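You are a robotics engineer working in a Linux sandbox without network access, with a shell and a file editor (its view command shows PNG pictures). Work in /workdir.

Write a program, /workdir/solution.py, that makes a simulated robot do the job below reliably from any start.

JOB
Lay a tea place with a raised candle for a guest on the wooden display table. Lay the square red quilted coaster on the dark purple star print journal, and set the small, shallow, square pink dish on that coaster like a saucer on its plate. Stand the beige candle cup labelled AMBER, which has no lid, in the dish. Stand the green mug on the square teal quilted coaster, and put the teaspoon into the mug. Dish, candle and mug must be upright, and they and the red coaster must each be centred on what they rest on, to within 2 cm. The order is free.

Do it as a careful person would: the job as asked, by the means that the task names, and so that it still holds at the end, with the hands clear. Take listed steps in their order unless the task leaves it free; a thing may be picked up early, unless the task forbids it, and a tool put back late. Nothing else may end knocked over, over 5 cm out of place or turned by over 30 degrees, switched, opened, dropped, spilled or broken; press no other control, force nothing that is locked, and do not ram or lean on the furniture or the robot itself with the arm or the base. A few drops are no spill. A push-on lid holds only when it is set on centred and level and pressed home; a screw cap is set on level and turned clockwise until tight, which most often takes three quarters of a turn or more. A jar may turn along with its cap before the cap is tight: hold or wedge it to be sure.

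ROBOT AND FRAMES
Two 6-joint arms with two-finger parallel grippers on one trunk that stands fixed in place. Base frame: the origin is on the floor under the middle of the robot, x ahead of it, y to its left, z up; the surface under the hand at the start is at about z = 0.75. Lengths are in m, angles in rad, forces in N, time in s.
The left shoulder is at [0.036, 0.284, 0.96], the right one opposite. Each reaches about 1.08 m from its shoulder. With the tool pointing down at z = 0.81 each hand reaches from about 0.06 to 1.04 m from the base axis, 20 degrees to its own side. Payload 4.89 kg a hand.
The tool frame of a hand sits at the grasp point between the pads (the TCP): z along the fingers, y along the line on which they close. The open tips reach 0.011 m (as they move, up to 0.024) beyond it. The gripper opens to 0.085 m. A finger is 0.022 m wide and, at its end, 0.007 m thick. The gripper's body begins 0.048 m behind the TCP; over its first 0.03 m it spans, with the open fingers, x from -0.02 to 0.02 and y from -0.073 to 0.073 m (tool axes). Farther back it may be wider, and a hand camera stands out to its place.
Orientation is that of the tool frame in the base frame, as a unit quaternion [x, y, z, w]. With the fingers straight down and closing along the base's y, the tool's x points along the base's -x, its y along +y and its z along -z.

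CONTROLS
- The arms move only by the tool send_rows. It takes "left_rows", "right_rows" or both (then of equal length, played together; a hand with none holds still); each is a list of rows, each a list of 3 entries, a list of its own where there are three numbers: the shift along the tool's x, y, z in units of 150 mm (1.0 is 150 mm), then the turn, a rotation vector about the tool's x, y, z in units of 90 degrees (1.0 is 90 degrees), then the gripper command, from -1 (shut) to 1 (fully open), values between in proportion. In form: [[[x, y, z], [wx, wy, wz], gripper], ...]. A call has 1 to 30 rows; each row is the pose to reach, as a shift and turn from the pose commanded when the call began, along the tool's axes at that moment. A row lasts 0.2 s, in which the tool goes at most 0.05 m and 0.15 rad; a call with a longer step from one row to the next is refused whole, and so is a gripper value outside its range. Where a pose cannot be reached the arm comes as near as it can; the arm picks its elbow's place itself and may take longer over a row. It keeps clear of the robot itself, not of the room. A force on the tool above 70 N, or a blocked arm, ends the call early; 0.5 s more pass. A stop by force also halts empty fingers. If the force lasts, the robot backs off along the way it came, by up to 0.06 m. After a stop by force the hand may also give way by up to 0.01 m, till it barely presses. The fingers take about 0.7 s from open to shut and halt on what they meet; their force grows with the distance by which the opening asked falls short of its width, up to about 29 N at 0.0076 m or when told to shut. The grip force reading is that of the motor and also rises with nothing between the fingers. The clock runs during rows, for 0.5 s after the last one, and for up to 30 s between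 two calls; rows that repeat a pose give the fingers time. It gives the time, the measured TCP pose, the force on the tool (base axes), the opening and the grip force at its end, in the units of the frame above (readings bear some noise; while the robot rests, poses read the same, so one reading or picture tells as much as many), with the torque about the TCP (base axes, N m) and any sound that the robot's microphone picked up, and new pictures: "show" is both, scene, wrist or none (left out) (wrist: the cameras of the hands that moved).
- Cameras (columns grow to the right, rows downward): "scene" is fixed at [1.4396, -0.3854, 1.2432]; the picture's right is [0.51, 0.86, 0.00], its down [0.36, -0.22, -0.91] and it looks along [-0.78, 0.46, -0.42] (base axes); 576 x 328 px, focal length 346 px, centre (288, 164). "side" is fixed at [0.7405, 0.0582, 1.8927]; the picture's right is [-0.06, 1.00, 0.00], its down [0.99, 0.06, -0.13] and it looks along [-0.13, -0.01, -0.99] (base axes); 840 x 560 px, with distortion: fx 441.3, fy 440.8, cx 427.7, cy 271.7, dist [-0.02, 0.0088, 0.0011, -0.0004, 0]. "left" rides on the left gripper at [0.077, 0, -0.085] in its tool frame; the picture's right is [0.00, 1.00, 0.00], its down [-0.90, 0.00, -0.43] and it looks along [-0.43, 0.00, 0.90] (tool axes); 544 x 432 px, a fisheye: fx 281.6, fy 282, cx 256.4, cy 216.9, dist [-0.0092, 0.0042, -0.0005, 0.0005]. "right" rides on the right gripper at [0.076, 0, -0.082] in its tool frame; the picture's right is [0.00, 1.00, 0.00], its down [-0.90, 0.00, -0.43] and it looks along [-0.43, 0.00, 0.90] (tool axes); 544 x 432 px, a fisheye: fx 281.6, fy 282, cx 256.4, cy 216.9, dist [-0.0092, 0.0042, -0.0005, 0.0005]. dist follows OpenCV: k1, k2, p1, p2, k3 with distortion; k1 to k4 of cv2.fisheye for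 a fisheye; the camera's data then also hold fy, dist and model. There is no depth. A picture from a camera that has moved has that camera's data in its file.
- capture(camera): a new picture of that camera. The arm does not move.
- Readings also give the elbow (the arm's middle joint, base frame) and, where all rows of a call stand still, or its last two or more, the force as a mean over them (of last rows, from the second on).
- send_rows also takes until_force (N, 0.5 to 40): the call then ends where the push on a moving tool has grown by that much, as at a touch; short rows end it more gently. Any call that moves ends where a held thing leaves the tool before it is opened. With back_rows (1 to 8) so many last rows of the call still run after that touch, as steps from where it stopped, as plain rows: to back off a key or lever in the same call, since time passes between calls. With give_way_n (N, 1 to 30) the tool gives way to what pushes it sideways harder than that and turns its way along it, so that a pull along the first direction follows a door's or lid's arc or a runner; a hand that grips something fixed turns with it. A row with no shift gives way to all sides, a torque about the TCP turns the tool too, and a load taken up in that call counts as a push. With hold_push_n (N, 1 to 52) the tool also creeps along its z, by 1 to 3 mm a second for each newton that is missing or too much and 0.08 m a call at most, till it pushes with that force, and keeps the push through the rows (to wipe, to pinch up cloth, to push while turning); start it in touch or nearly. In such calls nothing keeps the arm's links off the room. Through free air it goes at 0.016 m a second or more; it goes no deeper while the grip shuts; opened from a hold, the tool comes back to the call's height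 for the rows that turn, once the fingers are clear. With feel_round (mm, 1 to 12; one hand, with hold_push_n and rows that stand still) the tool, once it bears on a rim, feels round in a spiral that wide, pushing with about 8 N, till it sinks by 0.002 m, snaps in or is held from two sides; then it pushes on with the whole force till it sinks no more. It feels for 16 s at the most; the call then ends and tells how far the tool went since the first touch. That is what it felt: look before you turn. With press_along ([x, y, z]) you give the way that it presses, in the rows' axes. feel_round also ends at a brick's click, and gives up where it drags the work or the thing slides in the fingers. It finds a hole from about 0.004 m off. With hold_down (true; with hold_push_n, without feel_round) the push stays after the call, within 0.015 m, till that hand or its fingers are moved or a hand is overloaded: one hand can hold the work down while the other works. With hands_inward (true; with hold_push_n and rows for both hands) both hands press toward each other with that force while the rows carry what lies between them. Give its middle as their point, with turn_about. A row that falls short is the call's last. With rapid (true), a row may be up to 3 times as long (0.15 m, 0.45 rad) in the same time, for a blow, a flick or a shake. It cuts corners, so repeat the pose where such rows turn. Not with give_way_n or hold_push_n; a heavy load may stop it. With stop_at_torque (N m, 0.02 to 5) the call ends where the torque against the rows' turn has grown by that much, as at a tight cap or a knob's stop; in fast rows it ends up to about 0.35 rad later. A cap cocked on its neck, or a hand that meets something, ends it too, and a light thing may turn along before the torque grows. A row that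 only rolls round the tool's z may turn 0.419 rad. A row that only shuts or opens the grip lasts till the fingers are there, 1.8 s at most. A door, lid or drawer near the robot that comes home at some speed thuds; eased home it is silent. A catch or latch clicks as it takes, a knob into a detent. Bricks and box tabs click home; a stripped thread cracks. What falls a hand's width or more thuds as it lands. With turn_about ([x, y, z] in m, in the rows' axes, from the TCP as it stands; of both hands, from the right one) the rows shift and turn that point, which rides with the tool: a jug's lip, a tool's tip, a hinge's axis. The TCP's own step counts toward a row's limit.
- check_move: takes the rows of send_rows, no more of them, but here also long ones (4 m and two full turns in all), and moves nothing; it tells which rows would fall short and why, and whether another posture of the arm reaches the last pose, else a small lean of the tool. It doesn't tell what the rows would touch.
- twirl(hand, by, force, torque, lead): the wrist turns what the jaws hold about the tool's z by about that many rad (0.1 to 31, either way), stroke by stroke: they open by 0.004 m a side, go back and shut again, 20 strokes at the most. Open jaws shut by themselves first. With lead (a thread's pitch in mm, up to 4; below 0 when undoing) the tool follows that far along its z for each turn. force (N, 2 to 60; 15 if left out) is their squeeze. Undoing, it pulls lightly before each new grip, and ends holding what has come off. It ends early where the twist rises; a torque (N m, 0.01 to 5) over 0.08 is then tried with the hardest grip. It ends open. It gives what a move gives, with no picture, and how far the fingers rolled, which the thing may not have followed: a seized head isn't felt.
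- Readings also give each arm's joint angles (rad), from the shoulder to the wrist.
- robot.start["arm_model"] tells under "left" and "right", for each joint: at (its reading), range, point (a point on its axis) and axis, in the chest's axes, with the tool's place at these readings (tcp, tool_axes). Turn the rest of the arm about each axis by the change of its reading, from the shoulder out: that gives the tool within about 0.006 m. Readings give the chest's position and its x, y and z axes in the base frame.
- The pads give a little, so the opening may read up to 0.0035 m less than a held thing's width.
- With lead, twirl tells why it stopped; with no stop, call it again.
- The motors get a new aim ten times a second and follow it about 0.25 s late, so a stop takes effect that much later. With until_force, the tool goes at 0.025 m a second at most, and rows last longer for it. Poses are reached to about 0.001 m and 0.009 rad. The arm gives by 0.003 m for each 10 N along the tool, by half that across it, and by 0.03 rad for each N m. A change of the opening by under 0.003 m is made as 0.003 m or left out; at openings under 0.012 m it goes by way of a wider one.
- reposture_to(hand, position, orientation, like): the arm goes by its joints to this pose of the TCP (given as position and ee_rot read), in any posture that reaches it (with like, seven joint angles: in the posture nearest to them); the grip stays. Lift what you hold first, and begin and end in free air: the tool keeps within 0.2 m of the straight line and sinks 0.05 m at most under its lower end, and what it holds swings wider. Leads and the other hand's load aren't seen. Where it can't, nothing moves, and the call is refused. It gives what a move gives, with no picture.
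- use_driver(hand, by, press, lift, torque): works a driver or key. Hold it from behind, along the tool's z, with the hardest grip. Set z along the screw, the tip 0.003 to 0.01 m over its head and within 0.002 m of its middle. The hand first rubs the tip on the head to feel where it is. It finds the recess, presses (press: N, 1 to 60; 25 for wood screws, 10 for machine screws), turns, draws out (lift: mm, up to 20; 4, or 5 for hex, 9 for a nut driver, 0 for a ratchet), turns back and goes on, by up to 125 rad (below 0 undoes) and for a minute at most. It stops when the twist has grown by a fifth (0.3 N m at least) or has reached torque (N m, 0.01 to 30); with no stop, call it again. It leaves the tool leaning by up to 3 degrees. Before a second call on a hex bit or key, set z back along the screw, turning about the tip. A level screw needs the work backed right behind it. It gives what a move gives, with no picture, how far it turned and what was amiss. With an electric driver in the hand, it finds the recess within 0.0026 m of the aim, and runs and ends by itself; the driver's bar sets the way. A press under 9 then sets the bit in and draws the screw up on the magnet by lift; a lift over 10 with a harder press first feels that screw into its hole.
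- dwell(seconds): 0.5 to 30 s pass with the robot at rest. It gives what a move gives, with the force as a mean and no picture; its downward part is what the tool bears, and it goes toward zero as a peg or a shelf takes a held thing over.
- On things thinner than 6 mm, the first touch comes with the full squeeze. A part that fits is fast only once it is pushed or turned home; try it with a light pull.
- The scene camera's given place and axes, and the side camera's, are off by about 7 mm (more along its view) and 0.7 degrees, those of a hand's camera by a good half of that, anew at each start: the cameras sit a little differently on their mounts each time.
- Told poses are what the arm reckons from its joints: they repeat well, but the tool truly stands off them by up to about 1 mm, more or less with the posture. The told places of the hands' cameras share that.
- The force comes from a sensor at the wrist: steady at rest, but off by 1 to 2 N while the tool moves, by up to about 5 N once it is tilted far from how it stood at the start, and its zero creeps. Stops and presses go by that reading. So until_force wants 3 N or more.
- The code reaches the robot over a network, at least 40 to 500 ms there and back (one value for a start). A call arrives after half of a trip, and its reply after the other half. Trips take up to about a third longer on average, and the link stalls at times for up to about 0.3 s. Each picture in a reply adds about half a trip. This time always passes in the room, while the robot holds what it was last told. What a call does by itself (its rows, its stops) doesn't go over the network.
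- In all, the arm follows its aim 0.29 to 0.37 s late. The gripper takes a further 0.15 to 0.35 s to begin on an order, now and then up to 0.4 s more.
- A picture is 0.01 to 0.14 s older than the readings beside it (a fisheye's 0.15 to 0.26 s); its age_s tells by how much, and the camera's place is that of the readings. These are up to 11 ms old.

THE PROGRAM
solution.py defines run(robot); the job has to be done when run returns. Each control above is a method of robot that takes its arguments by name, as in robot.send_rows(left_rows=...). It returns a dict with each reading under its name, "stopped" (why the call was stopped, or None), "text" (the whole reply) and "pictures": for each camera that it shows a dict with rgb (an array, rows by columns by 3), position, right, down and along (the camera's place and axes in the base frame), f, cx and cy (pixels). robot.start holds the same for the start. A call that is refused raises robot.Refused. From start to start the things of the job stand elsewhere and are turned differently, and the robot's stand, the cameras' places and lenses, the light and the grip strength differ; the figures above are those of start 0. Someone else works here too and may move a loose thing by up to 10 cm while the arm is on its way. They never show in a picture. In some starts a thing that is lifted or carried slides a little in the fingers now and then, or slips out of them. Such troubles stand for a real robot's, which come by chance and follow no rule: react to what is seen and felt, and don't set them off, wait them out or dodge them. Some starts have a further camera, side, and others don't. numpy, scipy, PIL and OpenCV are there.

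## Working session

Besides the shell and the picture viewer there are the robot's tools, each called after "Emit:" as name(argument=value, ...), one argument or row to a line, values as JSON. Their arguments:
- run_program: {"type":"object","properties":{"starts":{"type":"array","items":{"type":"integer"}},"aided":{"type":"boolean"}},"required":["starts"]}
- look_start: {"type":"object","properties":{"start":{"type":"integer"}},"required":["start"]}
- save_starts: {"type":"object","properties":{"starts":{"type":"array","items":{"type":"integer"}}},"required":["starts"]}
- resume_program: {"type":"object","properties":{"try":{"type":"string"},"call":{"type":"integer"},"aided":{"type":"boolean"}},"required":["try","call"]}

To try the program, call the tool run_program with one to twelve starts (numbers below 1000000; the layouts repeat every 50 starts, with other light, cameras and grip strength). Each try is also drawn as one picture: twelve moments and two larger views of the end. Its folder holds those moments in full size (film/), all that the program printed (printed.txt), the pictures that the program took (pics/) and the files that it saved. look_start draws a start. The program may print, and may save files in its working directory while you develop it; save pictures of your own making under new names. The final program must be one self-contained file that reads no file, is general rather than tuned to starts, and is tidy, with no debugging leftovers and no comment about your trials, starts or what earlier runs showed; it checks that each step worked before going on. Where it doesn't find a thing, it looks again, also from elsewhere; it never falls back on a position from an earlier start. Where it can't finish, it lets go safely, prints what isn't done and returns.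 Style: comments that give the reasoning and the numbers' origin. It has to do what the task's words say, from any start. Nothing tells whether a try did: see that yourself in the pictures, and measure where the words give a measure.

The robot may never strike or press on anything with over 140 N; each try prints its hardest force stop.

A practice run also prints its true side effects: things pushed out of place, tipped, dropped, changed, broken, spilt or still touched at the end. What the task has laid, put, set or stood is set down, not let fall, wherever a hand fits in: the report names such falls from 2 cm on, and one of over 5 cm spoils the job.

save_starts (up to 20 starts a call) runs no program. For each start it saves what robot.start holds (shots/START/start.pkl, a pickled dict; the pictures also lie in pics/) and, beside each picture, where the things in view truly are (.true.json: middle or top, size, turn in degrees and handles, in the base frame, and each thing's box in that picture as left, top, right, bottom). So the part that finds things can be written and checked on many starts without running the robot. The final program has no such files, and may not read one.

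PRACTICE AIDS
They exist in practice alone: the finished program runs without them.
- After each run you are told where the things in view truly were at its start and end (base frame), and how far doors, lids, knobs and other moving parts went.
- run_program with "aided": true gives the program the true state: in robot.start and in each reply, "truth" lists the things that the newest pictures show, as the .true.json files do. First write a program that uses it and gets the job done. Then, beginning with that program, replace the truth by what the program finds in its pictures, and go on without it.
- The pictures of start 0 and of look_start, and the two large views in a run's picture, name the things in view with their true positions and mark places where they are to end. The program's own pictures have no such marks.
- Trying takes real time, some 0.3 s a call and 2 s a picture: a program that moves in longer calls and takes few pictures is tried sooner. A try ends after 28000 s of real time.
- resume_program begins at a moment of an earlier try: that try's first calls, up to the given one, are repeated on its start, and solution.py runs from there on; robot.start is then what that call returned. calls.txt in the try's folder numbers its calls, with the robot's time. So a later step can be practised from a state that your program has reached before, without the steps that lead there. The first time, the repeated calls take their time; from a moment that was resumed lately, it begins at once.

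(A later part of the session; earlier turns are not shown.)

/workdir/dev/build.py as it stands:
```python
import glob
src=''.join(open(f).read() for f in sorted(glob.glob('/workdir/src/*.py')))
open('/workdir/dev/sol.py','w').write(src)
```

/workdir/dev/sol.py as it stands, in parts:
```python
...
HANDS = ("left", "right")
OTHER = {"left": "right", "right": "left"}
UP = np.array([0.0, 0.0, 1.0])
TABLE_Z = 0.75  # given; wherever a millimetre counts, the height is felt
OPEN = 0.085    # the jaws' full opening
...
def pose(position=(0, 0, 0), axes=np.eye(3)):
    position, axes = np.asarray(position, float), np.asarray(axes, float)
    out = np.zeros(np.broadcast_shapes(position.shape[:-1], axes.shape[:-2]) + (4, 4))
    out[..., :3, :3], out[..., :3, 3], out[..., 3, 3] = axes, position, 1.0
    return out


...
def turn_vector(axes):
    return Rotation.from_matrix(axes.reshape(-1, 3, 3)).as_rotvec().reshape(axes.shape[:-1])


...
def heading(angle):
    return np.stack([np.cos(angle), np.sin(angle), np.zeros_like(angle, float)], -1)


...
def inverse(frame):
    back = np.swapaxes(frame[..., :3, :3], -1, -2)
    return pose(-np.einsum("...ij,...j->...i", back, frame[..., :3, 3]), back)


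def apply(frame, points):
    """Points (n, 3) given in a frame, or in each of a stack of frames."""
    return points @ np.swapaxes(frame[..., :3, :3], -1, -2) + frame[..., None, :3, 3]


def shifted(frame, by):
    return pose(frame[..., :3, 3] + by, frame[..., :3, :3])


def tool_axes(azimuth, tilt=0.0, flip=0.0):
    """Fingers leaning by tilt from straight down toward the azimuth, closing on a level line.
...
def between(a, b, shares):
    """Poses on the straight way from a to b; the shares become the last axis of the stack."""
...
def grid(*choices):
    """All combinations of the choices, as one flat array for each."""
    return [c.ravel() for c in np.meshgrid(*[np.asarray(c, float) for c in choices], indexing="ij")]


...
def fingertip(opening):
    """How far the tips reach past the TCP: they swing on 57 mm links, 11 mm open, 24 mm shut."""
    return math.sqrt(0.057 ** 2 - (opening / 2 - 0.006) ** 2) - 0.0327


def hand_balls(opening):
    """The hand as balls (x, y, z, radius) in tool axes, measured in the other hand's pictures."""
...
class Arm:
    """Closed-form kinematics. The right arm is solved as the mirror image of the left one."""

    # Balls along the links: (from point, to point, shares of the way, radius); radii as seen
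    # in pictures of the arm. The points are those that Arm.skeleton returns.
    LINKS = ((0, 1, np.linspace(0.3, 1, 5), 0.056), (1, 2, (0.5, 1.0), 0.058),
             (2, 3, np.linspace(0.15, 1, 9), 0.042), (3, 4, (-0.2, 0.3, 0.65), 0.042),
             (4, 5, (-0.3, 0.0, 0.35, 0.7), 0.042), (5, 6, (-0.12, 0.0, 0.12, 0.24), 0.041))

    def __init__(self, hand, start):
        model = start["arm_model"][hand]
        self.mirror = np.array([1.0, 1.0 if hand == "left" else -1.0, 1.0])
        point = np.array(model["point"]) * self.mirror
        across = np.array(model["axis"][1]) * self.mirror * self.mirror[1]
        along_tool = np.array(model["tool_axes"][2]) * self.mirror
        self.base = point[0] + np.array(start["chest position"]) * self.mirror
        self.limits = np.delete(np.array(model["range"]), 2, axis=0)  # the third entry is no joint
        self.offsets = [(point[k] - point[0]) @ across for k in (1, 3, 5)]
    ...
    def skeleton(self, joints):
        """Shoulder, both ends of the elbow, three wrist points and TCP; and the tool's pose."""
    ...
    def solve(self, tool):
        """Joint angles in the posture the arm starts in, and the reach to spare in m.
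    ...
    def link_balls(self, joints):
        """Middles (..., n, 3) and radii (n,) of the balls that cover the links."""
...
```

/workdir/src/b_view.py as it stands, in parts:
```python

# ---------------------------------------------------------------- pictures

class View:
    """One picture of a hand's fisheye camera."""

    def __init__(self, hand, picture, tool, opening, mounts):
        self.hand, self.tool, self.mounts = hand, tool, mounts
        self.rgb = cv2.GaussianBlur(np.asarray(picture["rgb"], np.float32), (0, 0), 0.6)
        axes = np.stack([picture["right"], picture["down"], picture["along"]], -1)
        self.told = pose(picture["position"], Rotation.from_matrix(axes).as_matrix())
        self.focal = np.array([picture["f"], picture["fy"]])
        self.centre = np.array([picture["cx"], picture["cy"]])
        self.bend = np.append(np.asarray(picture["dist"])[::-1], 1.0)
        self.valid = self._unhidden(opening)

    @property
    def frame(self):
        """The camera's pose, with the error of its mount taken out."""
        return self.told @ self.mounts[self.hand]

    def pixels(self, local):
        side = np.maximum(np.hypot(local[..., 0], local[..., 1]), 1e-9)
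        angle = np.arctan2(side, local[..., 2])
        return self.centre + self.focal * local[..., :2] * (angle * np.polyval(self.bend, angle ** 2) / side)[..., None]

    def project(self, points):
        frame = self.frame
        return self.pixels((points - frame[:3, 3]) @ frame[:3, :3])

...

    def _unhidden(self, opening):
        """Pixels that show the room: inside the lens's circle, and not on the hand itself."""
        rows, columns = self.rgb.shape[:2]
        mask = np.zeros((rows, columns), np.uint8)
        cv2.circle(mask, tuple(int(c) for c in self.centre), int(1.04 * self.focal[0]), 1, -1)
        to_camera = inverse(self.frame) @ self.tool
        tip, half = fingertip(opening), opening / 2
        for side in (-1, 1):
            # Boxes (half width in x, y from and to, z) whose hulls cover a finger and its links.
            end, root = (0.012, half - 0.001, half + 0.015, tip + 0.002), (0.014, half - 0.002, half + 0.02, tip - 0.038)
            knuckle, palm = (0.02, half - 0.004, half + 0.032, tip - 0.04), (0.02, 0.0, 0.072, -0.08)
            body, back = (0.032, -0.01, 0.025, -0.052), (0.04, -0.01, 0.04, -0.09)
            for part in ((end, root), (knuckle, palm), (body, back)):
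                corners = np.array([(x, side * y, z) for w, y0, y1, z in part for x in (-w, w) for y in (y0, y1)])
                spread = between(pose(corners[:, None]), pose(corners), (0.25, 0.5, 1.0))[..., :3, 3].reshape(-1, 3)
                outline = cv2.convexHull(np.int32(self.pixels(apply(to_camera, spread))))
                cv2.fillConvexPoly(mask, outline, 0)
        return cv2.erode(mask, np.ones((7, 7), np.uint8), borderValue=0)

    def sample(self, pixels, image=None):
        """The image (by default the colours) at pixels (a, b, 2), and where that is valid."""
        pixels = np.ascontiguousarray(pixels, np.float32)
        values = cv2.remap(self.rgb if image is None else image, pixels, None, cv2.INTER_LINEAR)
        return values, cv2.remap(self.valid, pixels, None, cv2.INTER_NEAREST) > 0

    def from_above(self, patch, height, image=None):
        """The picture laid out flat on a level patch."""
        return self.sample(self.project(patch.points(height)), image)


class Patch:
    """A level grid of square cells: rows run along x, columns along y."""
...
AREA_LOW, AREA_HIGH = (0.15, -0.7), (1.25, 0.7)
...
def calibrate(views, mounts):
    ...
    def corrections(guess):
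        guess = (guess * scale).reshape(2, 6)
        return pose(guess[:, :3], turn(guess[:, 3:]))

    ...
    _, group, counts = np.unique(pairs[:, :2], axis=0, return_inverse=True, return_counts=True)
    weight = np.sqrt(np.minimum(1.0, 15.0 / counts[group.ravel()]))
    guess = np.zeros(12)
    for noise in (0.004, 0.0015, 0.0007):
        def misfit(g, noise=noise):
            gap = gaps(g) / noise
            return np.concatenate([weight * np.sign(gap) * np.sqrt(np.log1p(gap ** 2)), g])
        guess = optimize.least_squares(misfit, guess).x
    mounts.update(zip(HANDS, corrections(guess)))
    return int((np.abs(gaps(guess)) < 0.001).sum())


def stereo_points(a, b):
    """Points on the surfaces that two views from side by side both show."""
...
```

View /workdir/view/a.png

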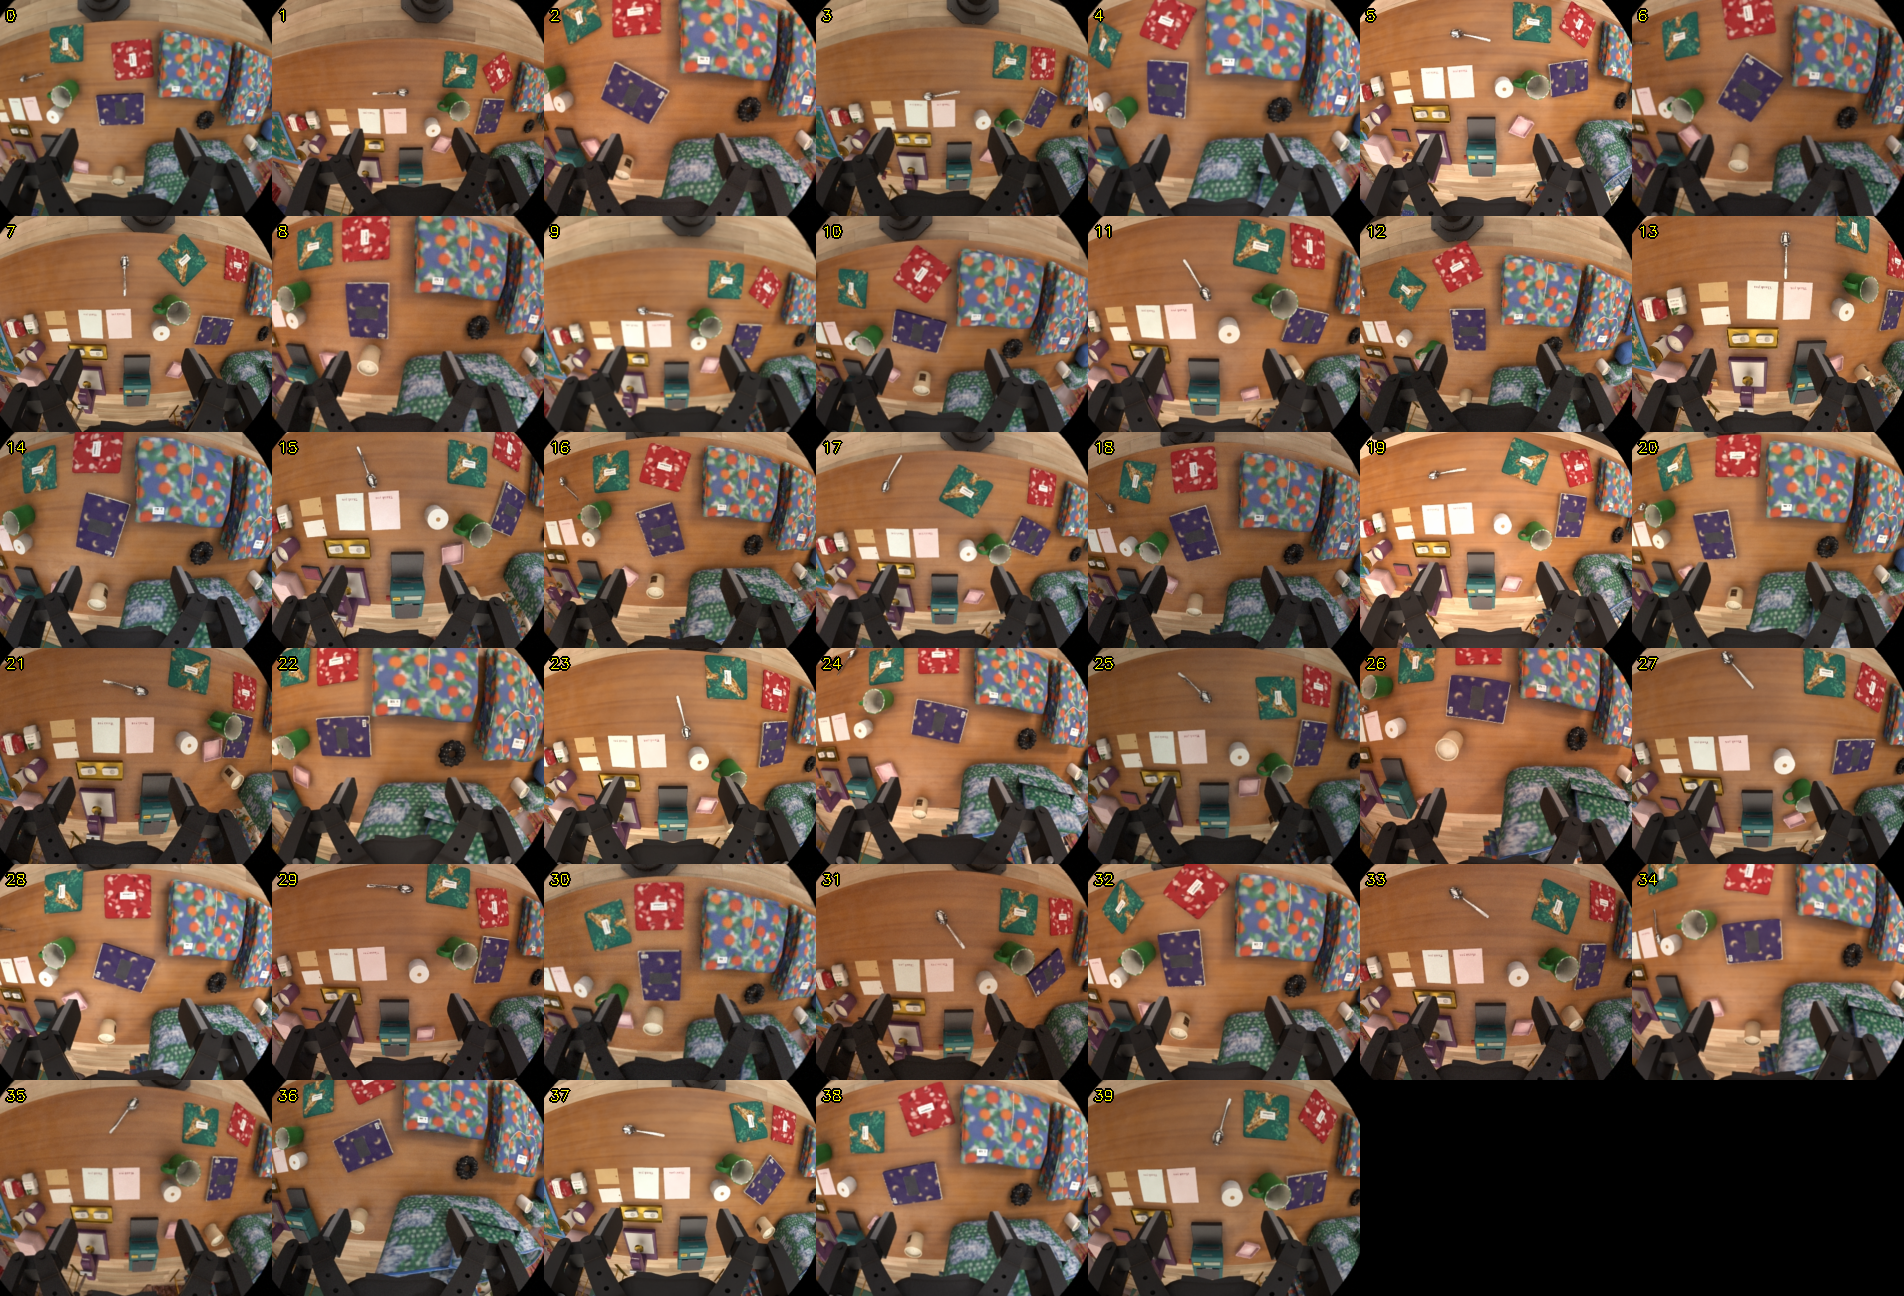

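```bash
cd /workdir; python3 - <<'E'
s=open('src/b_view.py').read()
a=s.index('class View:'); b=s.index('    @property\n    def frame')
s=s[:a]+'''class View:
    """One picture of a hand's fisheye camera."""

    def __init__(self, hand, picture, tool, opening, robot_balls, mounts):
        self.hand, self.tool, self.opening = hand, tool, opening
        self.robot_balls, self.mounts = robot_balls, mounts
        self.rgb = cv2.GaussianBlur(np.asarray(picture["rgb"], np.float32), (0, 0), 0.6)
        axes = np.stack([picture["right"], picture["down"], picture["along"]], -1)
        self.told = pose(picture["position"], Rotation.from_matrix(axes).as_matrix())
        self.focal = np.array([picture["f"], picture["fy"]])
        self.centre = np.array([picture["cx"], picture["cy"]])
        self.bend = np.append(np.asarray(picture["dist"])[::-1], 1.0)
        self.mask_robot()
        self.tint = self._tint()

'''+s[b:]
a=s.index('    def _unhidden'); b=s.index('    def sample')
s=s[:a]+'''    def mask_robot(self):
        """Mark the pixels that show the room: inside the lens's circle and not on the robot."""
        mask = np.zeros(self.rgb.shape[:2], np.uint8)
        cv2.circle(mask, tuple(int(c) for c in self.centre), int(1.04 * self.focal[0]), 1, -1)
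        to_camera = inverse(self.frame) @ self.tool
        tip, half = fingertip(self.opening), self.opening / 2
        # Cross sections (half width in x, y from and to, z) along a finger, its links and the palm.
        parts = (((0.011, half - 0.001, half + 0.012, tip + 0.001), (0.013, half - 0.001, half + 0.018, tip - 0.04)),
                 ((0.019, half - 0.002, half + 0.03, tip - 0.042), (0.02, 0.012, 0.072, -0.08)),
                 ((0.022, -0.01, 0.022, -0.05), (0.038, -0.01, 0.035, -0.088)))
        for side, part in itertools.product((-1, 1), parts):
            corners = np.array([(x, side * y, z) for w, y0, y1, z in part for x in (-w, w) for y in (y0, y1)])
            halfway = (corners[:, None] + corners).reshape(-1, 3) / 2  # the fisheye bends straight edges
            cv2.fillConvexPoly(mask, cv2.convexHull(np.int32(self.pixels(apply(to_camera, halfway)))), 0)
        local = apply(inverse(self.frame), self.robot_balls[:, :3])
        for spot, middle, radius in zip(self.pixels(local), local, self.robot_balls[:, 3]):
            if middle[2] > 0:
                size = 1.3 * self.focal[0] * np.arcsin(min(1.0, radius / np.linalg.norm(middle)))
                cv2.circle(mask, (int(spot[0]), int(spot[1])), int(size), 0, -1)
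        self.valid = cv2.erode(mask, np.ones((7, 7), np.uint8), borderValue=0)

    def _tint(self):
        """Per pixel log(red / green), log(blue / green) and log brightness, less those of the wood.

        Measuring against the table takes out each picture's exposure and colour cast.
        """
        log = np.log(self.rgb + 8)
        tint = np.stack([log[..., 0] - log[..., 1], log[..., 2] - log[..., 1], log.mean(-1)], -1)
        wood = np.float32([0.38, -0.41, 4.72])  # the table's usual look, to begin with
        values, valid = self.from_above(Patch((0.3, -0.6), (1.05, 0.5), 0.005), TABLE_Z, tint)
        values = values[valid]
        for spread in (0.14, 0.08):
            like = values[np.abs(values - wood)[:, :2].max(-1) < spread]
            if len(like) > 150:
                wood = np.median(like, 0)
        return tint - wood

    def like(self, colour):
        """From 0 to 1 per pixel, how well it fits one of COLOURS."""
        off = [(((self.tint - np.float32(middle)) / np.float32(spread)) ** 2).sum(-1)
               for middle, spread in COLOURS[colour]]
        return 1 / (1 + np.min(off, 0) ** 2)

'''+s[b:]
s=s.replace('''# ---------------------------------------------------------------- pictures
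''','''# ---------------------------------------------------------------- pictures

# Each material's tint (see View._tint) as middles and spreads, read from pictures of it.
COLOURS = {
    "wood": [((0.0, 0.0, -0.2), (0.13, 0.16, 0.9))],
    "red": [((0.68, 0.39, -0.25), (0.33, 0.2, 0.6))],
    "teal": [((-0.92, 0.24, -0.25), (0.3, 0.16, 0.55))],
    "purple": [((-0.18, 0.8, -0.42), (0.16, 0.24, 0.45))],
    "pink": [((-0.15, 0.36, 0.52), (0.12, 0.12, 0.35)), ((-0.05, 0.36, 0.15), (0.12, 0.12, 0.4))],
    "beige": [((-0.22, 0.17, 0.4), (0.11, 0.11, 0.45)), ((-0.15, 0.07, 0.05), (0.08, 0.1, 0.4))],
    "green": [((-0.88, -0.33, -0.75), (0.4, 0.28, 0.8))],
    "grey": [((-0.32, 0.3, 0.0), (0.16, 0.17, 1.6))],
}

''')
s=s.replace('''    mounts.update(zip(HANDS, corrections(guess)))
''','''    mounts.update(zip(HANDS, corrections(guess)))
    for view in views:
        view.mask_robot()
''')
open('src/b_view.py','w').write(s)
E
cat > src/d_world.py <<'E'


# ---------------------------------------------------------------- what is in the way

def clutter_points(pairs):
    """Surface points above the table from stereo pairs, without those that other views refute."""
    clouds, ranges = [], []
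    for a, b in pairs:
        points = stereo_points(a, b)
        distance = np.linalg.norm(points - a.frame[:3, 3], axis=-1)
        column, row = np.clip(np.round(a.project(points)), 0, np.array(a.valid.shape[::-1]) - 1).astype(int).T
        image = np.full(a.valid.shape, np.inf, np.float32)
        np.minimum.at(image, (row, column), distance)
        image = cv2.erode(image, np.ones((3, 3)))
        ranges.append(np.where(np.isfinite(image), image, 0).astype(np.float32))
        # Stereo's error grows with the square of the distance: about 1 cm at 0.6 m.
        clouds.append(points[(points[:, 2] > TABLE_Z + 0.008 + 0.05 * distance ** 2) & (distance < 0.8)
                             & (points[:, :2] > AREA_LOW).all(-1) & (points[:, :2] < AREA_HIGH).all(-1)][::2])
    points = np.concatenate(clouds)
    backed, refuted = np.zeros(len(points)), np.zeros(len(points))
    for (a, b), image in zip(pairs, ranges):
        distance = np.linalg.norm(points - a.frame[:3, 3], axis=-1)
        seen, valid = a.at(points, image, cv2.INTER_NEAREST)
        slack = 0.008 + 0.07 * distance ** 2
        backed += valid & (np.abs(seen - distance) < slack)
        refuted += 0.6 * (valid & (seen > distance + 2 * slack))
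        for view in (a, b):  # bare wood behind a point shows that nothing is there
            wood, valid = view.at(points, cv2.erode(view.like("wood"), np.ones((3, 3))))
            refuted += 0.6 * (valid & (wood > 0.6))
    return points[backed > refuted]


class World:
    """The job's things as shapes, all else as a map of distances, and the robot itself."""

    CELL, HEIGHT = 0.0075, 0.45

    def __init__(self, arms):
        self.arms, self.things, self.clutter = arms, {}, None
        self.patch = Patch(AREA_LOW, AREA_HIGH, self.CELL)

    def map_clutter(self, points):
        for name, frame in self.things.items():
            points = points[SHAPES[name].distance(frame, points) > 0.016]
        index = tuple(np.round((points[:, :2] - self.patch.low) / self.CELL).astype(int).T)
        levels = np.arange(0, self.HEIGHT, self.CELL)
        level = np.minimum(np.round((points[:, 2] - TABLE_Z) / self.CELL).astype(int), len(levels) - 1)
        counts = np.zeros(self.patch.shape + levels.shape, np.float32)
        np.add.at(counts, index + (level,), 1)
        solid = (counts > 0) & (ndimage.uniform_filter(counts, 3) * 27 > 7.5)  # lone points are noise
        heights = (solid * levels).max(-1)
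        heights = np.maximum(heights, ndimage.grey_closing(heights, 3))
        heights[heights > 0.25] = self.HEIGHT  # thin handles and levers may stand on what is tall
        self.heights = heights
        solid = (levels <= heights[..., None]) & (heights[..., None] > 0)
        self.clutter = np.float32(ndimage.distance_transform_edt(~solid) * self.CELL) if solid.any() else None

    def room(self, points, skip=()):
        """Each point's distance to the clutter and to the job's things, up to 0.15 m."""
        room = np.full(points.shape[:-1], 0.15)
        if self.clutter is not None:
            index = (points.reshape(-1, 3) - (*self.patch.low, TABLE_Z)).T / self.CELL
            mapped = ndimage.map_coordinates(self.clutter, index, order=1, mode="nearest").reshape(room.shape)
            room = np.minimum(room, mapped - self.CELL / 4)
        for name, frame in self.things.items():
            if name not in skip:
                near = np.abs(points - frame[:3, 3]).max(-1) < 0.22
                room[near] = np.minimum(room[near], SHAPES[name].distance(frame, points[near]))
        return room

    def robot_balls(self, hand, tools, opening):
        """The hand's and then the links' balls (..., n, 4) at these poses, and the reach to spare."""
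        joints, spare = self.arms[hand].solve(tools)
        links, link_radii = self.arms[hand].link_balls(joints)
        own = hand_balls(opening)
        middles = np.concatenate([apply(tools, own[:, :3]), links], -2)
        radii = np.broadcast_to(np.concatenate([own[:, 3], link_radii]), middles.shape[:-1])
        return np.concatenate([middles, radii[..., None]], -1), spare

    def clearance(self, hand, tools, opening, other, touching=(), skip=()):
        """The least gap, in m, between an arm and anything else, for a stack of tool poses.

        other holds the other arm's balls. The fingers may come close to the table and to the
        things named in touching; things in skip are left out. A pose out of reach gives -1.
        """
        flat = tools.reshape(-1, 4, 4)
        result = np.full(len(flat), -1.0)
        reached = np.flatnonzero(self.arms[hand].solve(flat)[1] > 0)
        other = np.broadcast_to(other, tools.shape[:-2] + other.shape[-2:]).reshape((-1,) + other.shape[-2:])
        for some in np.array_split(reached, 1 + len(reached) // 1000):
            if len(some):
                result[some] = self._gaps(hand, flat[some], opening, other[some], touching, skip)
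        return result.reshape(tools.shape[:-2])

    def _gaps(self, hand, tools, opening, other, touching, skip):
        balls, _ = self.robot_balls(hand, tools, opening)
        middles, radii = balls[..., :3], balls[0, :, 3]
        finger = radii < 0.01
        room = np.empty(middles.shape[:-1])
        room[:, finger] = self.room(middles[:, finger], (*skip, *touching))
        room[:, ~finger] = self.room(middles[:, ~finger], skip)
        room = np.minimum(room, middles[..., 2] - TABLE_Z + 0.03 * finger)
        # The robot's own crossbar ends at x = 0.17 m, z = 0.81 m; its mast stands at the origin.
        room = np.minimum(room, np.maximum(middles[..., 0] - 0.17, middles[..., 2] - 0.81))
        room = np.minimum(room, np.hypot(middles[..., 0], middles[..., 1]) - 0.05)
        gaps = (room - radii).min(-1)
        # The robot keeps about a centimetre from itself of its own accord, so that is left free.
        in_hand = np.arange(len(radii)) < len(hand_balls(opening))
        long_links = balls[:, ~in_hand][:, :Arm.LONG_LINK_BALLS]
        return np.minimum.reduce([gaps, ball_gap(balls[:, ~finger], other[:, other[0, :, 3] > 0.01]) - 0.01,
                                  ball_gap(balls[:, in_hand & ~finger], long_links) - 0.01])


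def ball_gap(a, b):
    """The least gap between two sets of balls, for each entry of a stack."""
    square = (a[..., :3] ** 2).sum(-1)[..., None] + (b[..., :3] ** 2).sum(-1)[..., None, :] \
        - 2 * a[..., :3] @ np.swapaxes(b[..., :3], -1, -2)
    return (np.sqrt(np.maximum(square, 0)) - a[..., 3, None] - b[..., None, :, 3]).min((-1, -2))
E
cat > src/c_things.py <<'E'


# ---------------------------------------------------------------- the things of the job

class Shape(namedtuple("Shape", "label half height corner colour")):
    """An upright prism with rounded corners; its frame sits at the middle of its foot."""

    def distance(self, frame, points):
        local = (points - frame[:3, 3]) @ frame[:3, :3]
        flat = np.abs(local[..., :2]) - (np.array(self.half) - self.corner)
        flat = np.linalg.norm(np.maximum(flat, 0), axis=-1) + np.minimum(flat.max(-1), 0) - self.corner
        high = np.abs(local[..., 2] - self.height / 2) - self.height / 2
        return np.hypot(np.maximum(flat, 0), np.maximum(high, 0)) + np.minimum(np.maximum(flat, high), 0)

    def outline(self, count, height=0.0):
        """Points spread round the outline at this height, and the outward directions there."""
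        if self.corner == self.half[0]:
            normals = heading(np.arange(count) * 2 * np.pi / count)
            return normals * self.corner + height * UP, normals
        side, share = grid(range(4), np.linspace(-1, 1, count // 4))
        normals = np.round(heading(side * np.pi / 2))
        half = np.array([*self.half, 0.0])
        points = normals * half + np.cross(UP, normals) * (half - self.corner) * share[:, None]
        return points + height * UP, normals


# Sizes in m, measured on the things themselves. The spoon's x runs from handle to bowl.
SHAPES = {
    "red": Shape("red coaster", (0.07, 0.07), 0.005, 0.008, "red"),
    "teal": Shape("teal coaster", (0.07, 0.07), 0.005, 0.008, "teal"),
    "journal": Shape("journal", (0.065, 0.09), 0.016, 0.004, "purple"),
    "dish": Shape("pink dish", (0.04, 0.04), 0.022, 0.005, "pink"),
    "candle": Shape("candle", (0.034, 0.034), 0.088, 0.034, "beige"),
    "mug": Shape("mug", (0.039, 0.039), 0.095, 0.039, "green"),
    "handle": Shape("mug's handle", (0.02, 0.007), 0.088, 0.004, "green"),
    "spoon": Shape("teaspoon", (0.07, 0.012), 0.012, 0.006, "grey"),
}
E
cat > src/e_rig.py <<'E'


# ---------------------------------------------------------------- moving the arms

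class Trouble(Exception):
    """A step did not go as planned; the job looks again and tries anew."""


def steps_along(path, shift, swing):
    """How many rows of this shift and swing it takes to get to each pose of a path."""
    moved = np.linalg.norm(np.diff(path[..., :3, 3], axis=-2), axis=-1)
    turned = np.linalg.norm(turn_vector(path[..., 1:, :3, :3] @ np.swapaxes(path[..., :-1, :3, :3], -1, -2)), axis=-1)
    steps = np.cumsum(np.maximum(moved / shift, turned / swing), -1)
    return np.concatenate([np.zeros_like(steps[..., :1]), steps], -1)


class Rig:
    """The robot, commanded by poses in the base frame."""

    def __init__(self, robot):
        self.robot, self.reading = robot, robot.start
        self.world = World({hand: Arm(hand, robot.start) for hand in HANDS})
        self.mounts = {hand: np.eye(4) for hand in HANDS}
        self.asked = {hand: OPEN for hand in HANDS}
        self.random = np.random.default_rng(0)

    def tool(self, hand):
        return pose(self.reading[hand + "_position"], Rotation.from_quat(self.reading[hand + "_ee_rot"]).as_matrix())

    def opening(self, hand):
        return float(np.clip(self.reading[hand + "_width"], 0, OPEN))

    def balls(self, hand):
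        return self.world.robot_balls(hand, self.tool(hand), self.opening(hand))[0]

    def view(self, hand):
        links = self.balls(hand)[len(hand_balls(OPEN)):][:Arm.LONG_LINK_BALLS]
        return View(hand, self.robot.capture(camera=hand)["pictures"][hand], self.tool(hand), self.opening(hand),
                    np.concatenate([links, self.balls(OTHER[hand])]), self.mounts)

    def clearance(self, hand, tools, opening=None, **exceptions):
        opening = self.opening(hand) if opening is None else opening
        return self.world.clearance(hand, tools, opening, self.balls(OTHER[hand]), **exceptions)

    def _send(self, rows, **options):
        """Send each hand's poses as one call. Returns why the call stopped, or None."""
        call = {}
        for hand, poses in rows.items():
            local = inverse(self.tool(hand)) @ poses
            grip = float(np.clip(2 * self.asked[hand] / OPEN - 1, -1, 1))
            call[hand + "_rows"] = [[shift, swing, grip] for shift, swing in zip(
                (local[:, :3, 3] / 0.15).tolist(), (turn_vector(local[:, :3, :3]) / (np.pi / 2)).tolist())]
        try:
            self.reading = self.robot.send_rows(**call, **options)
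        except self.robot.Refused as refusal:
            raise Trouble(f"a move was refused: {refusal}") from refusal
        return self.reading["stopped"]

    def play(self, paths, speed=0.2, settle=2, **options):
        """Lead the hands through their lists of poses, in step. Returns why it stopped, or None."""
        paths = {hand: np.concatenate([self.tool(hand)[None], np.reshape(path, (-1, 4, 4))])
                 for hand, path in paths.items()}
        shift, swing = 0.2 * speed, min(0.125, 0.03 + 0.5 * speed)  # a row lasts 0.2 s
        steps = np.cumsum(np.max([np.diff(steps_along(p, shift, swing), prepend=0) for p in paths.values()], 0))
        # Rows grow and shrink at the ends of a quick move, so that nothing is jerked.
        ramp = [0.35, 0.7] if speed > 0.04 and steps[-1] > 2.5 else []
        sizes = np.array(ramp + [1.0] * max(1, math.ceil(steps[-1] - 2 * sum(ramp))) + ramp[::-1])
        places = np.interp(np.cumsum(sizes) / sizes.sum() * steps[-1], steps, np.arange(len(steps)))
        places = np.append(places[:-1], [len(steps) - 1.0] * (1 + settle))
        legs = np.minimum(places.astype(int), len(steps) - 2)
        rows = {hand: np.array([between(path[leg], path[leg + 1], [place - leg])[0] for leg, place in zip(legs, places)])
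                for hand, path in paths.items()}
        for some in np.array_split(np.arange(len(places)), math.ceil(len(places) / 30)):
            stopped = self._send({hand: poses[some] for hand, poses in rows.items()}, **options)
            if stopped:
                return stopped
        return None

    def move(self, paths, **options):
        """Like play, for moves that nothing should stop."""
        stopped = self.play(paths, **options)
        if stopped:
            raise Trouble(stopped.split(";")[0])
        for hand, path in paths.items():
            if np.linalg.norm(self.tool(hand)[:3, 3] - np.reshape(path, (-1, 4, 4))[-1, :3, 3]) > 0.012:
                raise Trouble(f"the {hand} hand fell short of its goal")

    def grip(self, openings):
        """Open or shut the jaws where they stand; a row that only grips waits for the fingers."""
        self.asked.update(openings)
        self._send({hand: self.tool(hand)[None] for hand in openings})

    def route(self, hand, goal):
        """A clear way for the empty hand, straight in joint space between a few stops; or None."""
        arm = self.world.arms[hand]
        ends = np.array([self.tool(hand), goal])
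        first, last = arm.solve(ends)[0]
        end_gaps = np.maximum(self.clearance(hand, ends), 0.0)
        best, best_slack = None, -0.004
        for count, stops in ((1, 0), (30, 1), (60, 2), (150, 2)):
            shares = np.sort(self.random.uniform(0, 1, (count, stops, 1)), 1)
            detour = self.random.uniform((-0.2, -0.12, 0.0), (0.04, 0.12, 0.22), (count, stops, 3))
            joints = np.broadcast_to([first, last], (count, 2, 6))
            if stops:
                middle = arm.solve(shifted(arm.skeleton(first + shares * (last - first))[1], detour))[0]
                joints = np.concatenate([joints[:, :1], middle, joints[:, 1:]], 1)
            share = np.linspace(0, 1, 1 + 48 // (stops + 1))[1:, None]
            joints = (joints[:, :-1, None] + share * np.diff(joints, axis=1)[:, :, None]).reshape(count, -1, 6)
            paths = arm.skeleton(joints)[1]
            # The margin is 3 cm, and less only next to an end that is itself that close to something.
            away = np.linalg.norm(paths[..., None, :3, 3] - ends[:, :3, 3], axis=-1)
            wanted = np.minimum((0.7 * end_gaps + 0.15 * away).min(-1), 0.03)
            slack = np.minimum((self.clearance(hand, paths) - wanted).min(-1), 0)
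            choice = np.argmax(slack * 1000 - steps_along(paths, 0.04, 0.125)[:, -1] / 30)
            if slack[choice] > best_slack:
                best, best_slack = np.concatenate([paths[choice, :-1], goal[None]]), slack[choice]
            if best_slack == 0:
                break
        return best

    def travel(self, hand, goal):
        path = self.route(hand, goal)
        if path is None:
            raise Trouble(f"the {hand} hand has no clear way")
        self.move({hand: path})
E
python3 - <<'E'
s=open('/workdir/src/a_geom.py').read()
s=s.replace('''0.24), 0.041))
''','''0.24), 0.041))
    LONG_LINK_BALLS = 16  # so many of them are on the upper arm and the forearm
''')
open('/workdir/src/a_geom.py','w').write(s)
s=open('/workdir/src/b_view.py').read()
s=s.replace('''    def from_above(''','''    def at(self, points, image, how=cv2.INTER_LINEAR):
        """The image where a list of points appears, and where that is valid."""
        pixels = np.zeros((-(-len(points) // 1000) * 1000 + 1000, 2))  # remap wants a modest 2D table
        pixels[:len(points)] = self.project(points)
        values, valid = self.sample(pixels.reshape(-1, 1000, 2), image, how)
        return values.reshape((-1,) + image.shape[2:])[:len(points)], valid.ravel()[:len(points)]

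    def from_above(''')
s=s.replace("def sample(self, pixels, image=None):","def sample(self, pixels, image=None, how=cv2.INTER_LINEAR):").replace("pixels, None, cv2.INTER_LINEAR)","pixels, None, how)")
open('/workdir/src/b_view.py','w').write(s)
E
cd dev; python3 build.py; cd ..; cat > solution.py <<'E'
import sys,pickle,time
sys.path.insert(0,'/workdir/dev')
from sol import *
def station(hand,x,y,z,az,tilt):
    s=1 if hand=='left' else -1
    return pose((x,s*y,z),tool_axes(s*np.radians(az),np.radians(tilt)))
def run(robot):
    rig=Rig(robot); pairs=[]; log=[]
    def view(h):
        links = rig.balls(h)[len(hand_balls(OPEN)):][:Arm.LONG_LINK_BALLS]
        a=(h, robot.capture(camera=h)["pictures"][h], rig.tool(h), rig.opening(h), np.concatenate([links, rig.balls(OTHER[h])]))
        v=View(*a,rig.mounts); v.args=a; return v
    def stereo(hands):
        first={h:view(h) for h in hands}
        side={h:1 if h=='left' else -1 for h in hands}
        rig.move({h:rig.tool(h)@pose((0,0.06*side[h],0)) for h in hands},settle=3)
        for h in hands: pairs.append((first[h],view(h))[::side[h]])
    for st in ((0.45,0.25,1.10,0,0),(0.5,0.27,1.19,-10,55)):
        rig.move({h:station(h,*st) for h in HANDS}); stereo(HANDS)
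    rig.world.map_clutter(clutter_points(pairs))
    park={h:station(h,0.36,0.45,1.12,0,0) for h in HANDS}
    rig.move(park)
    for h,sts in (('left',[(0.53,0.1,0.99,-90,0),(0.5,0.12,0.99,95,0),(0.72,0.06,1.06,-25,15)]),
                  ('right',[(0.53,0.0,0.99,-100,0),(0.5,-0.02,0.99,70,0),(0.8,0.0,1.06,-20,10)])):
        for st in sts:
            T=station(h,*st); t=time.time()
            print(h,st,'%.3f'%rig.clearance(h,T),file=open('log.txt','a'))
            try: rig.travel(h,T); stereo([h])
            except Trouble as e: print(h,st,e)
        rig.travel(h,park[h])
    pickle.dump((robot.start,[[v.args for v in p] for p in pairs]),open('survey.pkl','wb'))
E
```

```text
(no output)
```

Emit:
run_program(
  starts=[27,34],
  aided=true,
)

```text
start 27: the program ran to its end; ended at 84 s after 39 calls; force stops 0; side effects: none; picture: runs/007_start27/film.png
truly, at the start (base frame, m): quilted blossom print coaster middle [0.439, 0.211, 0.752], turned -14.0 degrees; cloth-bound star print journal middle [0.693, 0.175, 0.758], turned -176.0 degrees; pin dish middle [0.997, -0.018, 0.761], turned -150.0 degrees; scented candle middle [1.073, 0.113, 0.794], turned 40.0 degrees; mug middle [0.82, -0.038, 0.797], turned -90.0 degrees; quilted tiger print coaster middle [0.43, 0.021, 0.752], turned -88.0 degrees; teaspoon middle [0.437, -0.231, 0.757], turned -143.0 degrees; ticket roll middle [0.7, -0.1, 0.778], turned -90.0 degrees; thank-you card middle [0.69, -0.25, 0.75], turned -88.0 degrees; thank-you card middle [0.69, -0.36, 0.75], turned -92.0 degrees; security tag pin middle [0.815, -0.342, 0.765], turned -90.0 degrees; folded orange grove print pyjama shorts middle [0.516, 0.449, 0.802], turned -92.0 degrees; security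 tag middle [0.815, -0.35, 0.76], turned -90.0 degrees; folded orange grove print pyjama shorts middle [0.511, 0.446, 0.781], turned -90.0 degrees; ticket printer print key middle [0.966, -0.218, 0.842], slid to -0.0 (shut 0.0, open 0.002); embossing press lever middle [0.956, -0.41, 1.013], turned to -0.0 degrees (shut 0.0, open 58.0)
truly, at the end (base frame, m): quilted blossom print coaster middle [0.439, 0.211, 0.752], turned -14.0 degrees; cloth-bound star print journal middle [0.693, 0.175, 0.758], turned -176.0 degrees; pin dish middle [0.997, -0.018, 0.761], turned -150.0 degrees; scented candle middle [1.073, 0.113, 0.794], turned 40.0 degrees; mug middle [0.82, -0.038, 0.797], turned -90.0 degrees; quilted tiger print coaster middle [0.43, 0.021, 0.752], turned -88.0 degrees; teaspoon middle [0.437, -0.231, 0.757], turned -143.0 degrees; folded orange grove print pyjama shorts middle [0.516, 0.449, 0.802], turned -92.0 degrees; folded orange grove print pyjama shorts middle [0.511, 0.446, 0.781], turned -90.0 degrees; folded orange grove print pyjama shorts middle [0.506, 0.449, 0.76], turned -92.0 degrees
truly, parts that move: ticket printer print key slides from 0 (shut) to 2 (open) mm: -0 at the start, -0 to -0 on the way, -0 at the end; embossing press lever turns from 0 (shut) to 58 (open) degrees: -0 at the start, -0 to -0 on the way, -0 at the end; ticket printer lid turns from 0 (shut) to 105 (open) degrees: -0 at the start, -0 to -0 on the way, -0 at the end; ticket printer power dial turns from 0 (shut) to 90 (open) degrees: 0 at the start, 0 to 0 on the way, 0 at the end

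start 34: the program crashed; ended at 43 s after 25 calls; force stops 0; side effects: none; picture: runs/007_start34/film.png
truly, at the start (base frame, m): quilted blossom print coaster middle [0.336, 0.123, 0.752], turned -10.0 degrees; cloth-bound star print journal middle [0.56, 0.13, 0.758], turned 5.0 degrees; pin dish middle [0.827, -0.043, 0.761], turned -78.0 degrees; scented candle middle [0.934, 0.121, 0.794], turned 84.0 degrees; mug middle [0.489, -0.036, 0.797], turned -90.0 degrees; quilted tiger print coaster middle [0.284, -0.192, 0.752], turned -177.0 degrees; teaspoon middle [0.481, -0.228, 0.757], turned 7.0 degrees; embossing press lever middle [0.806, -0.46, 1.013], turned to -0.0 degrees (shut 0.0, open 58.0); quilted tiger print clutch middle [0.691, 0.461, 1.034], turned -93.0 degrees; ticket roll middle [0.55, -0.15, 0.778], turned -90.0 degrees; thank-you card middle [0.54, -0.3, 0.75], turned -88.0 degrees; ticket printer print key middle [0.816, -0.268, 0.842], slid to -0.0 (shut 0.0, open 0.002); security tag pin middle [0.665, -0.392, 0.765], turned -90.0 degrees; thank-you card middle [0.54, -0.41, 0.75], turned -92.0 degrees; security tag middle [0.665, -0.4, 0.76], turned -90.0 degrees; folded orange grove print pyjama shorts middle [0.366, 0.399, 0.802], turned -92.0 degrees
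truly, at the end (base frame, m): quilted blossom print coaster middle [0.336, 0.123, 0.752], turned -10.0 degrees; cloth-bound star print journal middle [0.56, 0.13, 0.758], turned 5.0 degrees; pin dish middle [0.827, -0.043, 0.761], turned -78.0 degrees; scented candle middle [0.934, 0.121, 0.794], turned 84.0 degrees; mug middle [0.489, -0.036, 0.797], turned -90.0 degrees; quilted tiger print coaster middle [0.284, -0.192, 0.752], turned -177.0 degrees; teaspoon middle [0.481, -0.228, 0.757], turned 7.0 degrees; quilted tiger print clutch middle [0.691, 0.461, 1.034], turned -93.0 degrees; quilted tiger print tote bag middle [0.776, 0.468, 1.053], turned -93.0 degrees; thank-you card middle [0.54, -0.41, 0.75], turned -92.0 degrees; gift tag middle [0.51, -0.56, 0.75], turned -90.0 degrees; ticket printer lid middle [0.894, -0.23, 0.844], turned to -0.0 degrees (shut 0.0, open 105.0); ticket roll middle [0.55, -0.15, 0.778], turned -90.0 degrees; thank-you card middle [0.54, -0.3, 0.75], turned -88.0 degrees; ticket printer print key middle [0.816, -0.268, 0.842], slid to -0.0 (shut 0.0, open 0.002); ticket printer middle [0.81, -0.23, 0.795], turned -90.0 degrees
truly, parts that move: embossing press lever turns from 0 (shut) to 58 (open) degrees: -0 at the start, -0 to -0 on the way, -0 at the end; ticket printer print key slides from 0 (shut) to 2 (open) mm: -0 at the start, -0 to -0 on the way, -0 at the end; ticket printer lid turns from 0 (shut) to 105 (open) degrees: -0 at the start, -0 to -0 on the way, -0 at the end
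Traceback (most recent call last):
  File "solution.py", line 30, in run
    rig.travel(h,park[h])
    ~~~~~~~~~~^^^^^^^^^^^
  File "/workdir/dev/sol.py", line 711, in travel
    raise Trouble(f"the {hand} hand has no clear way")
sol.Trouble: the left hand has no clear way
```

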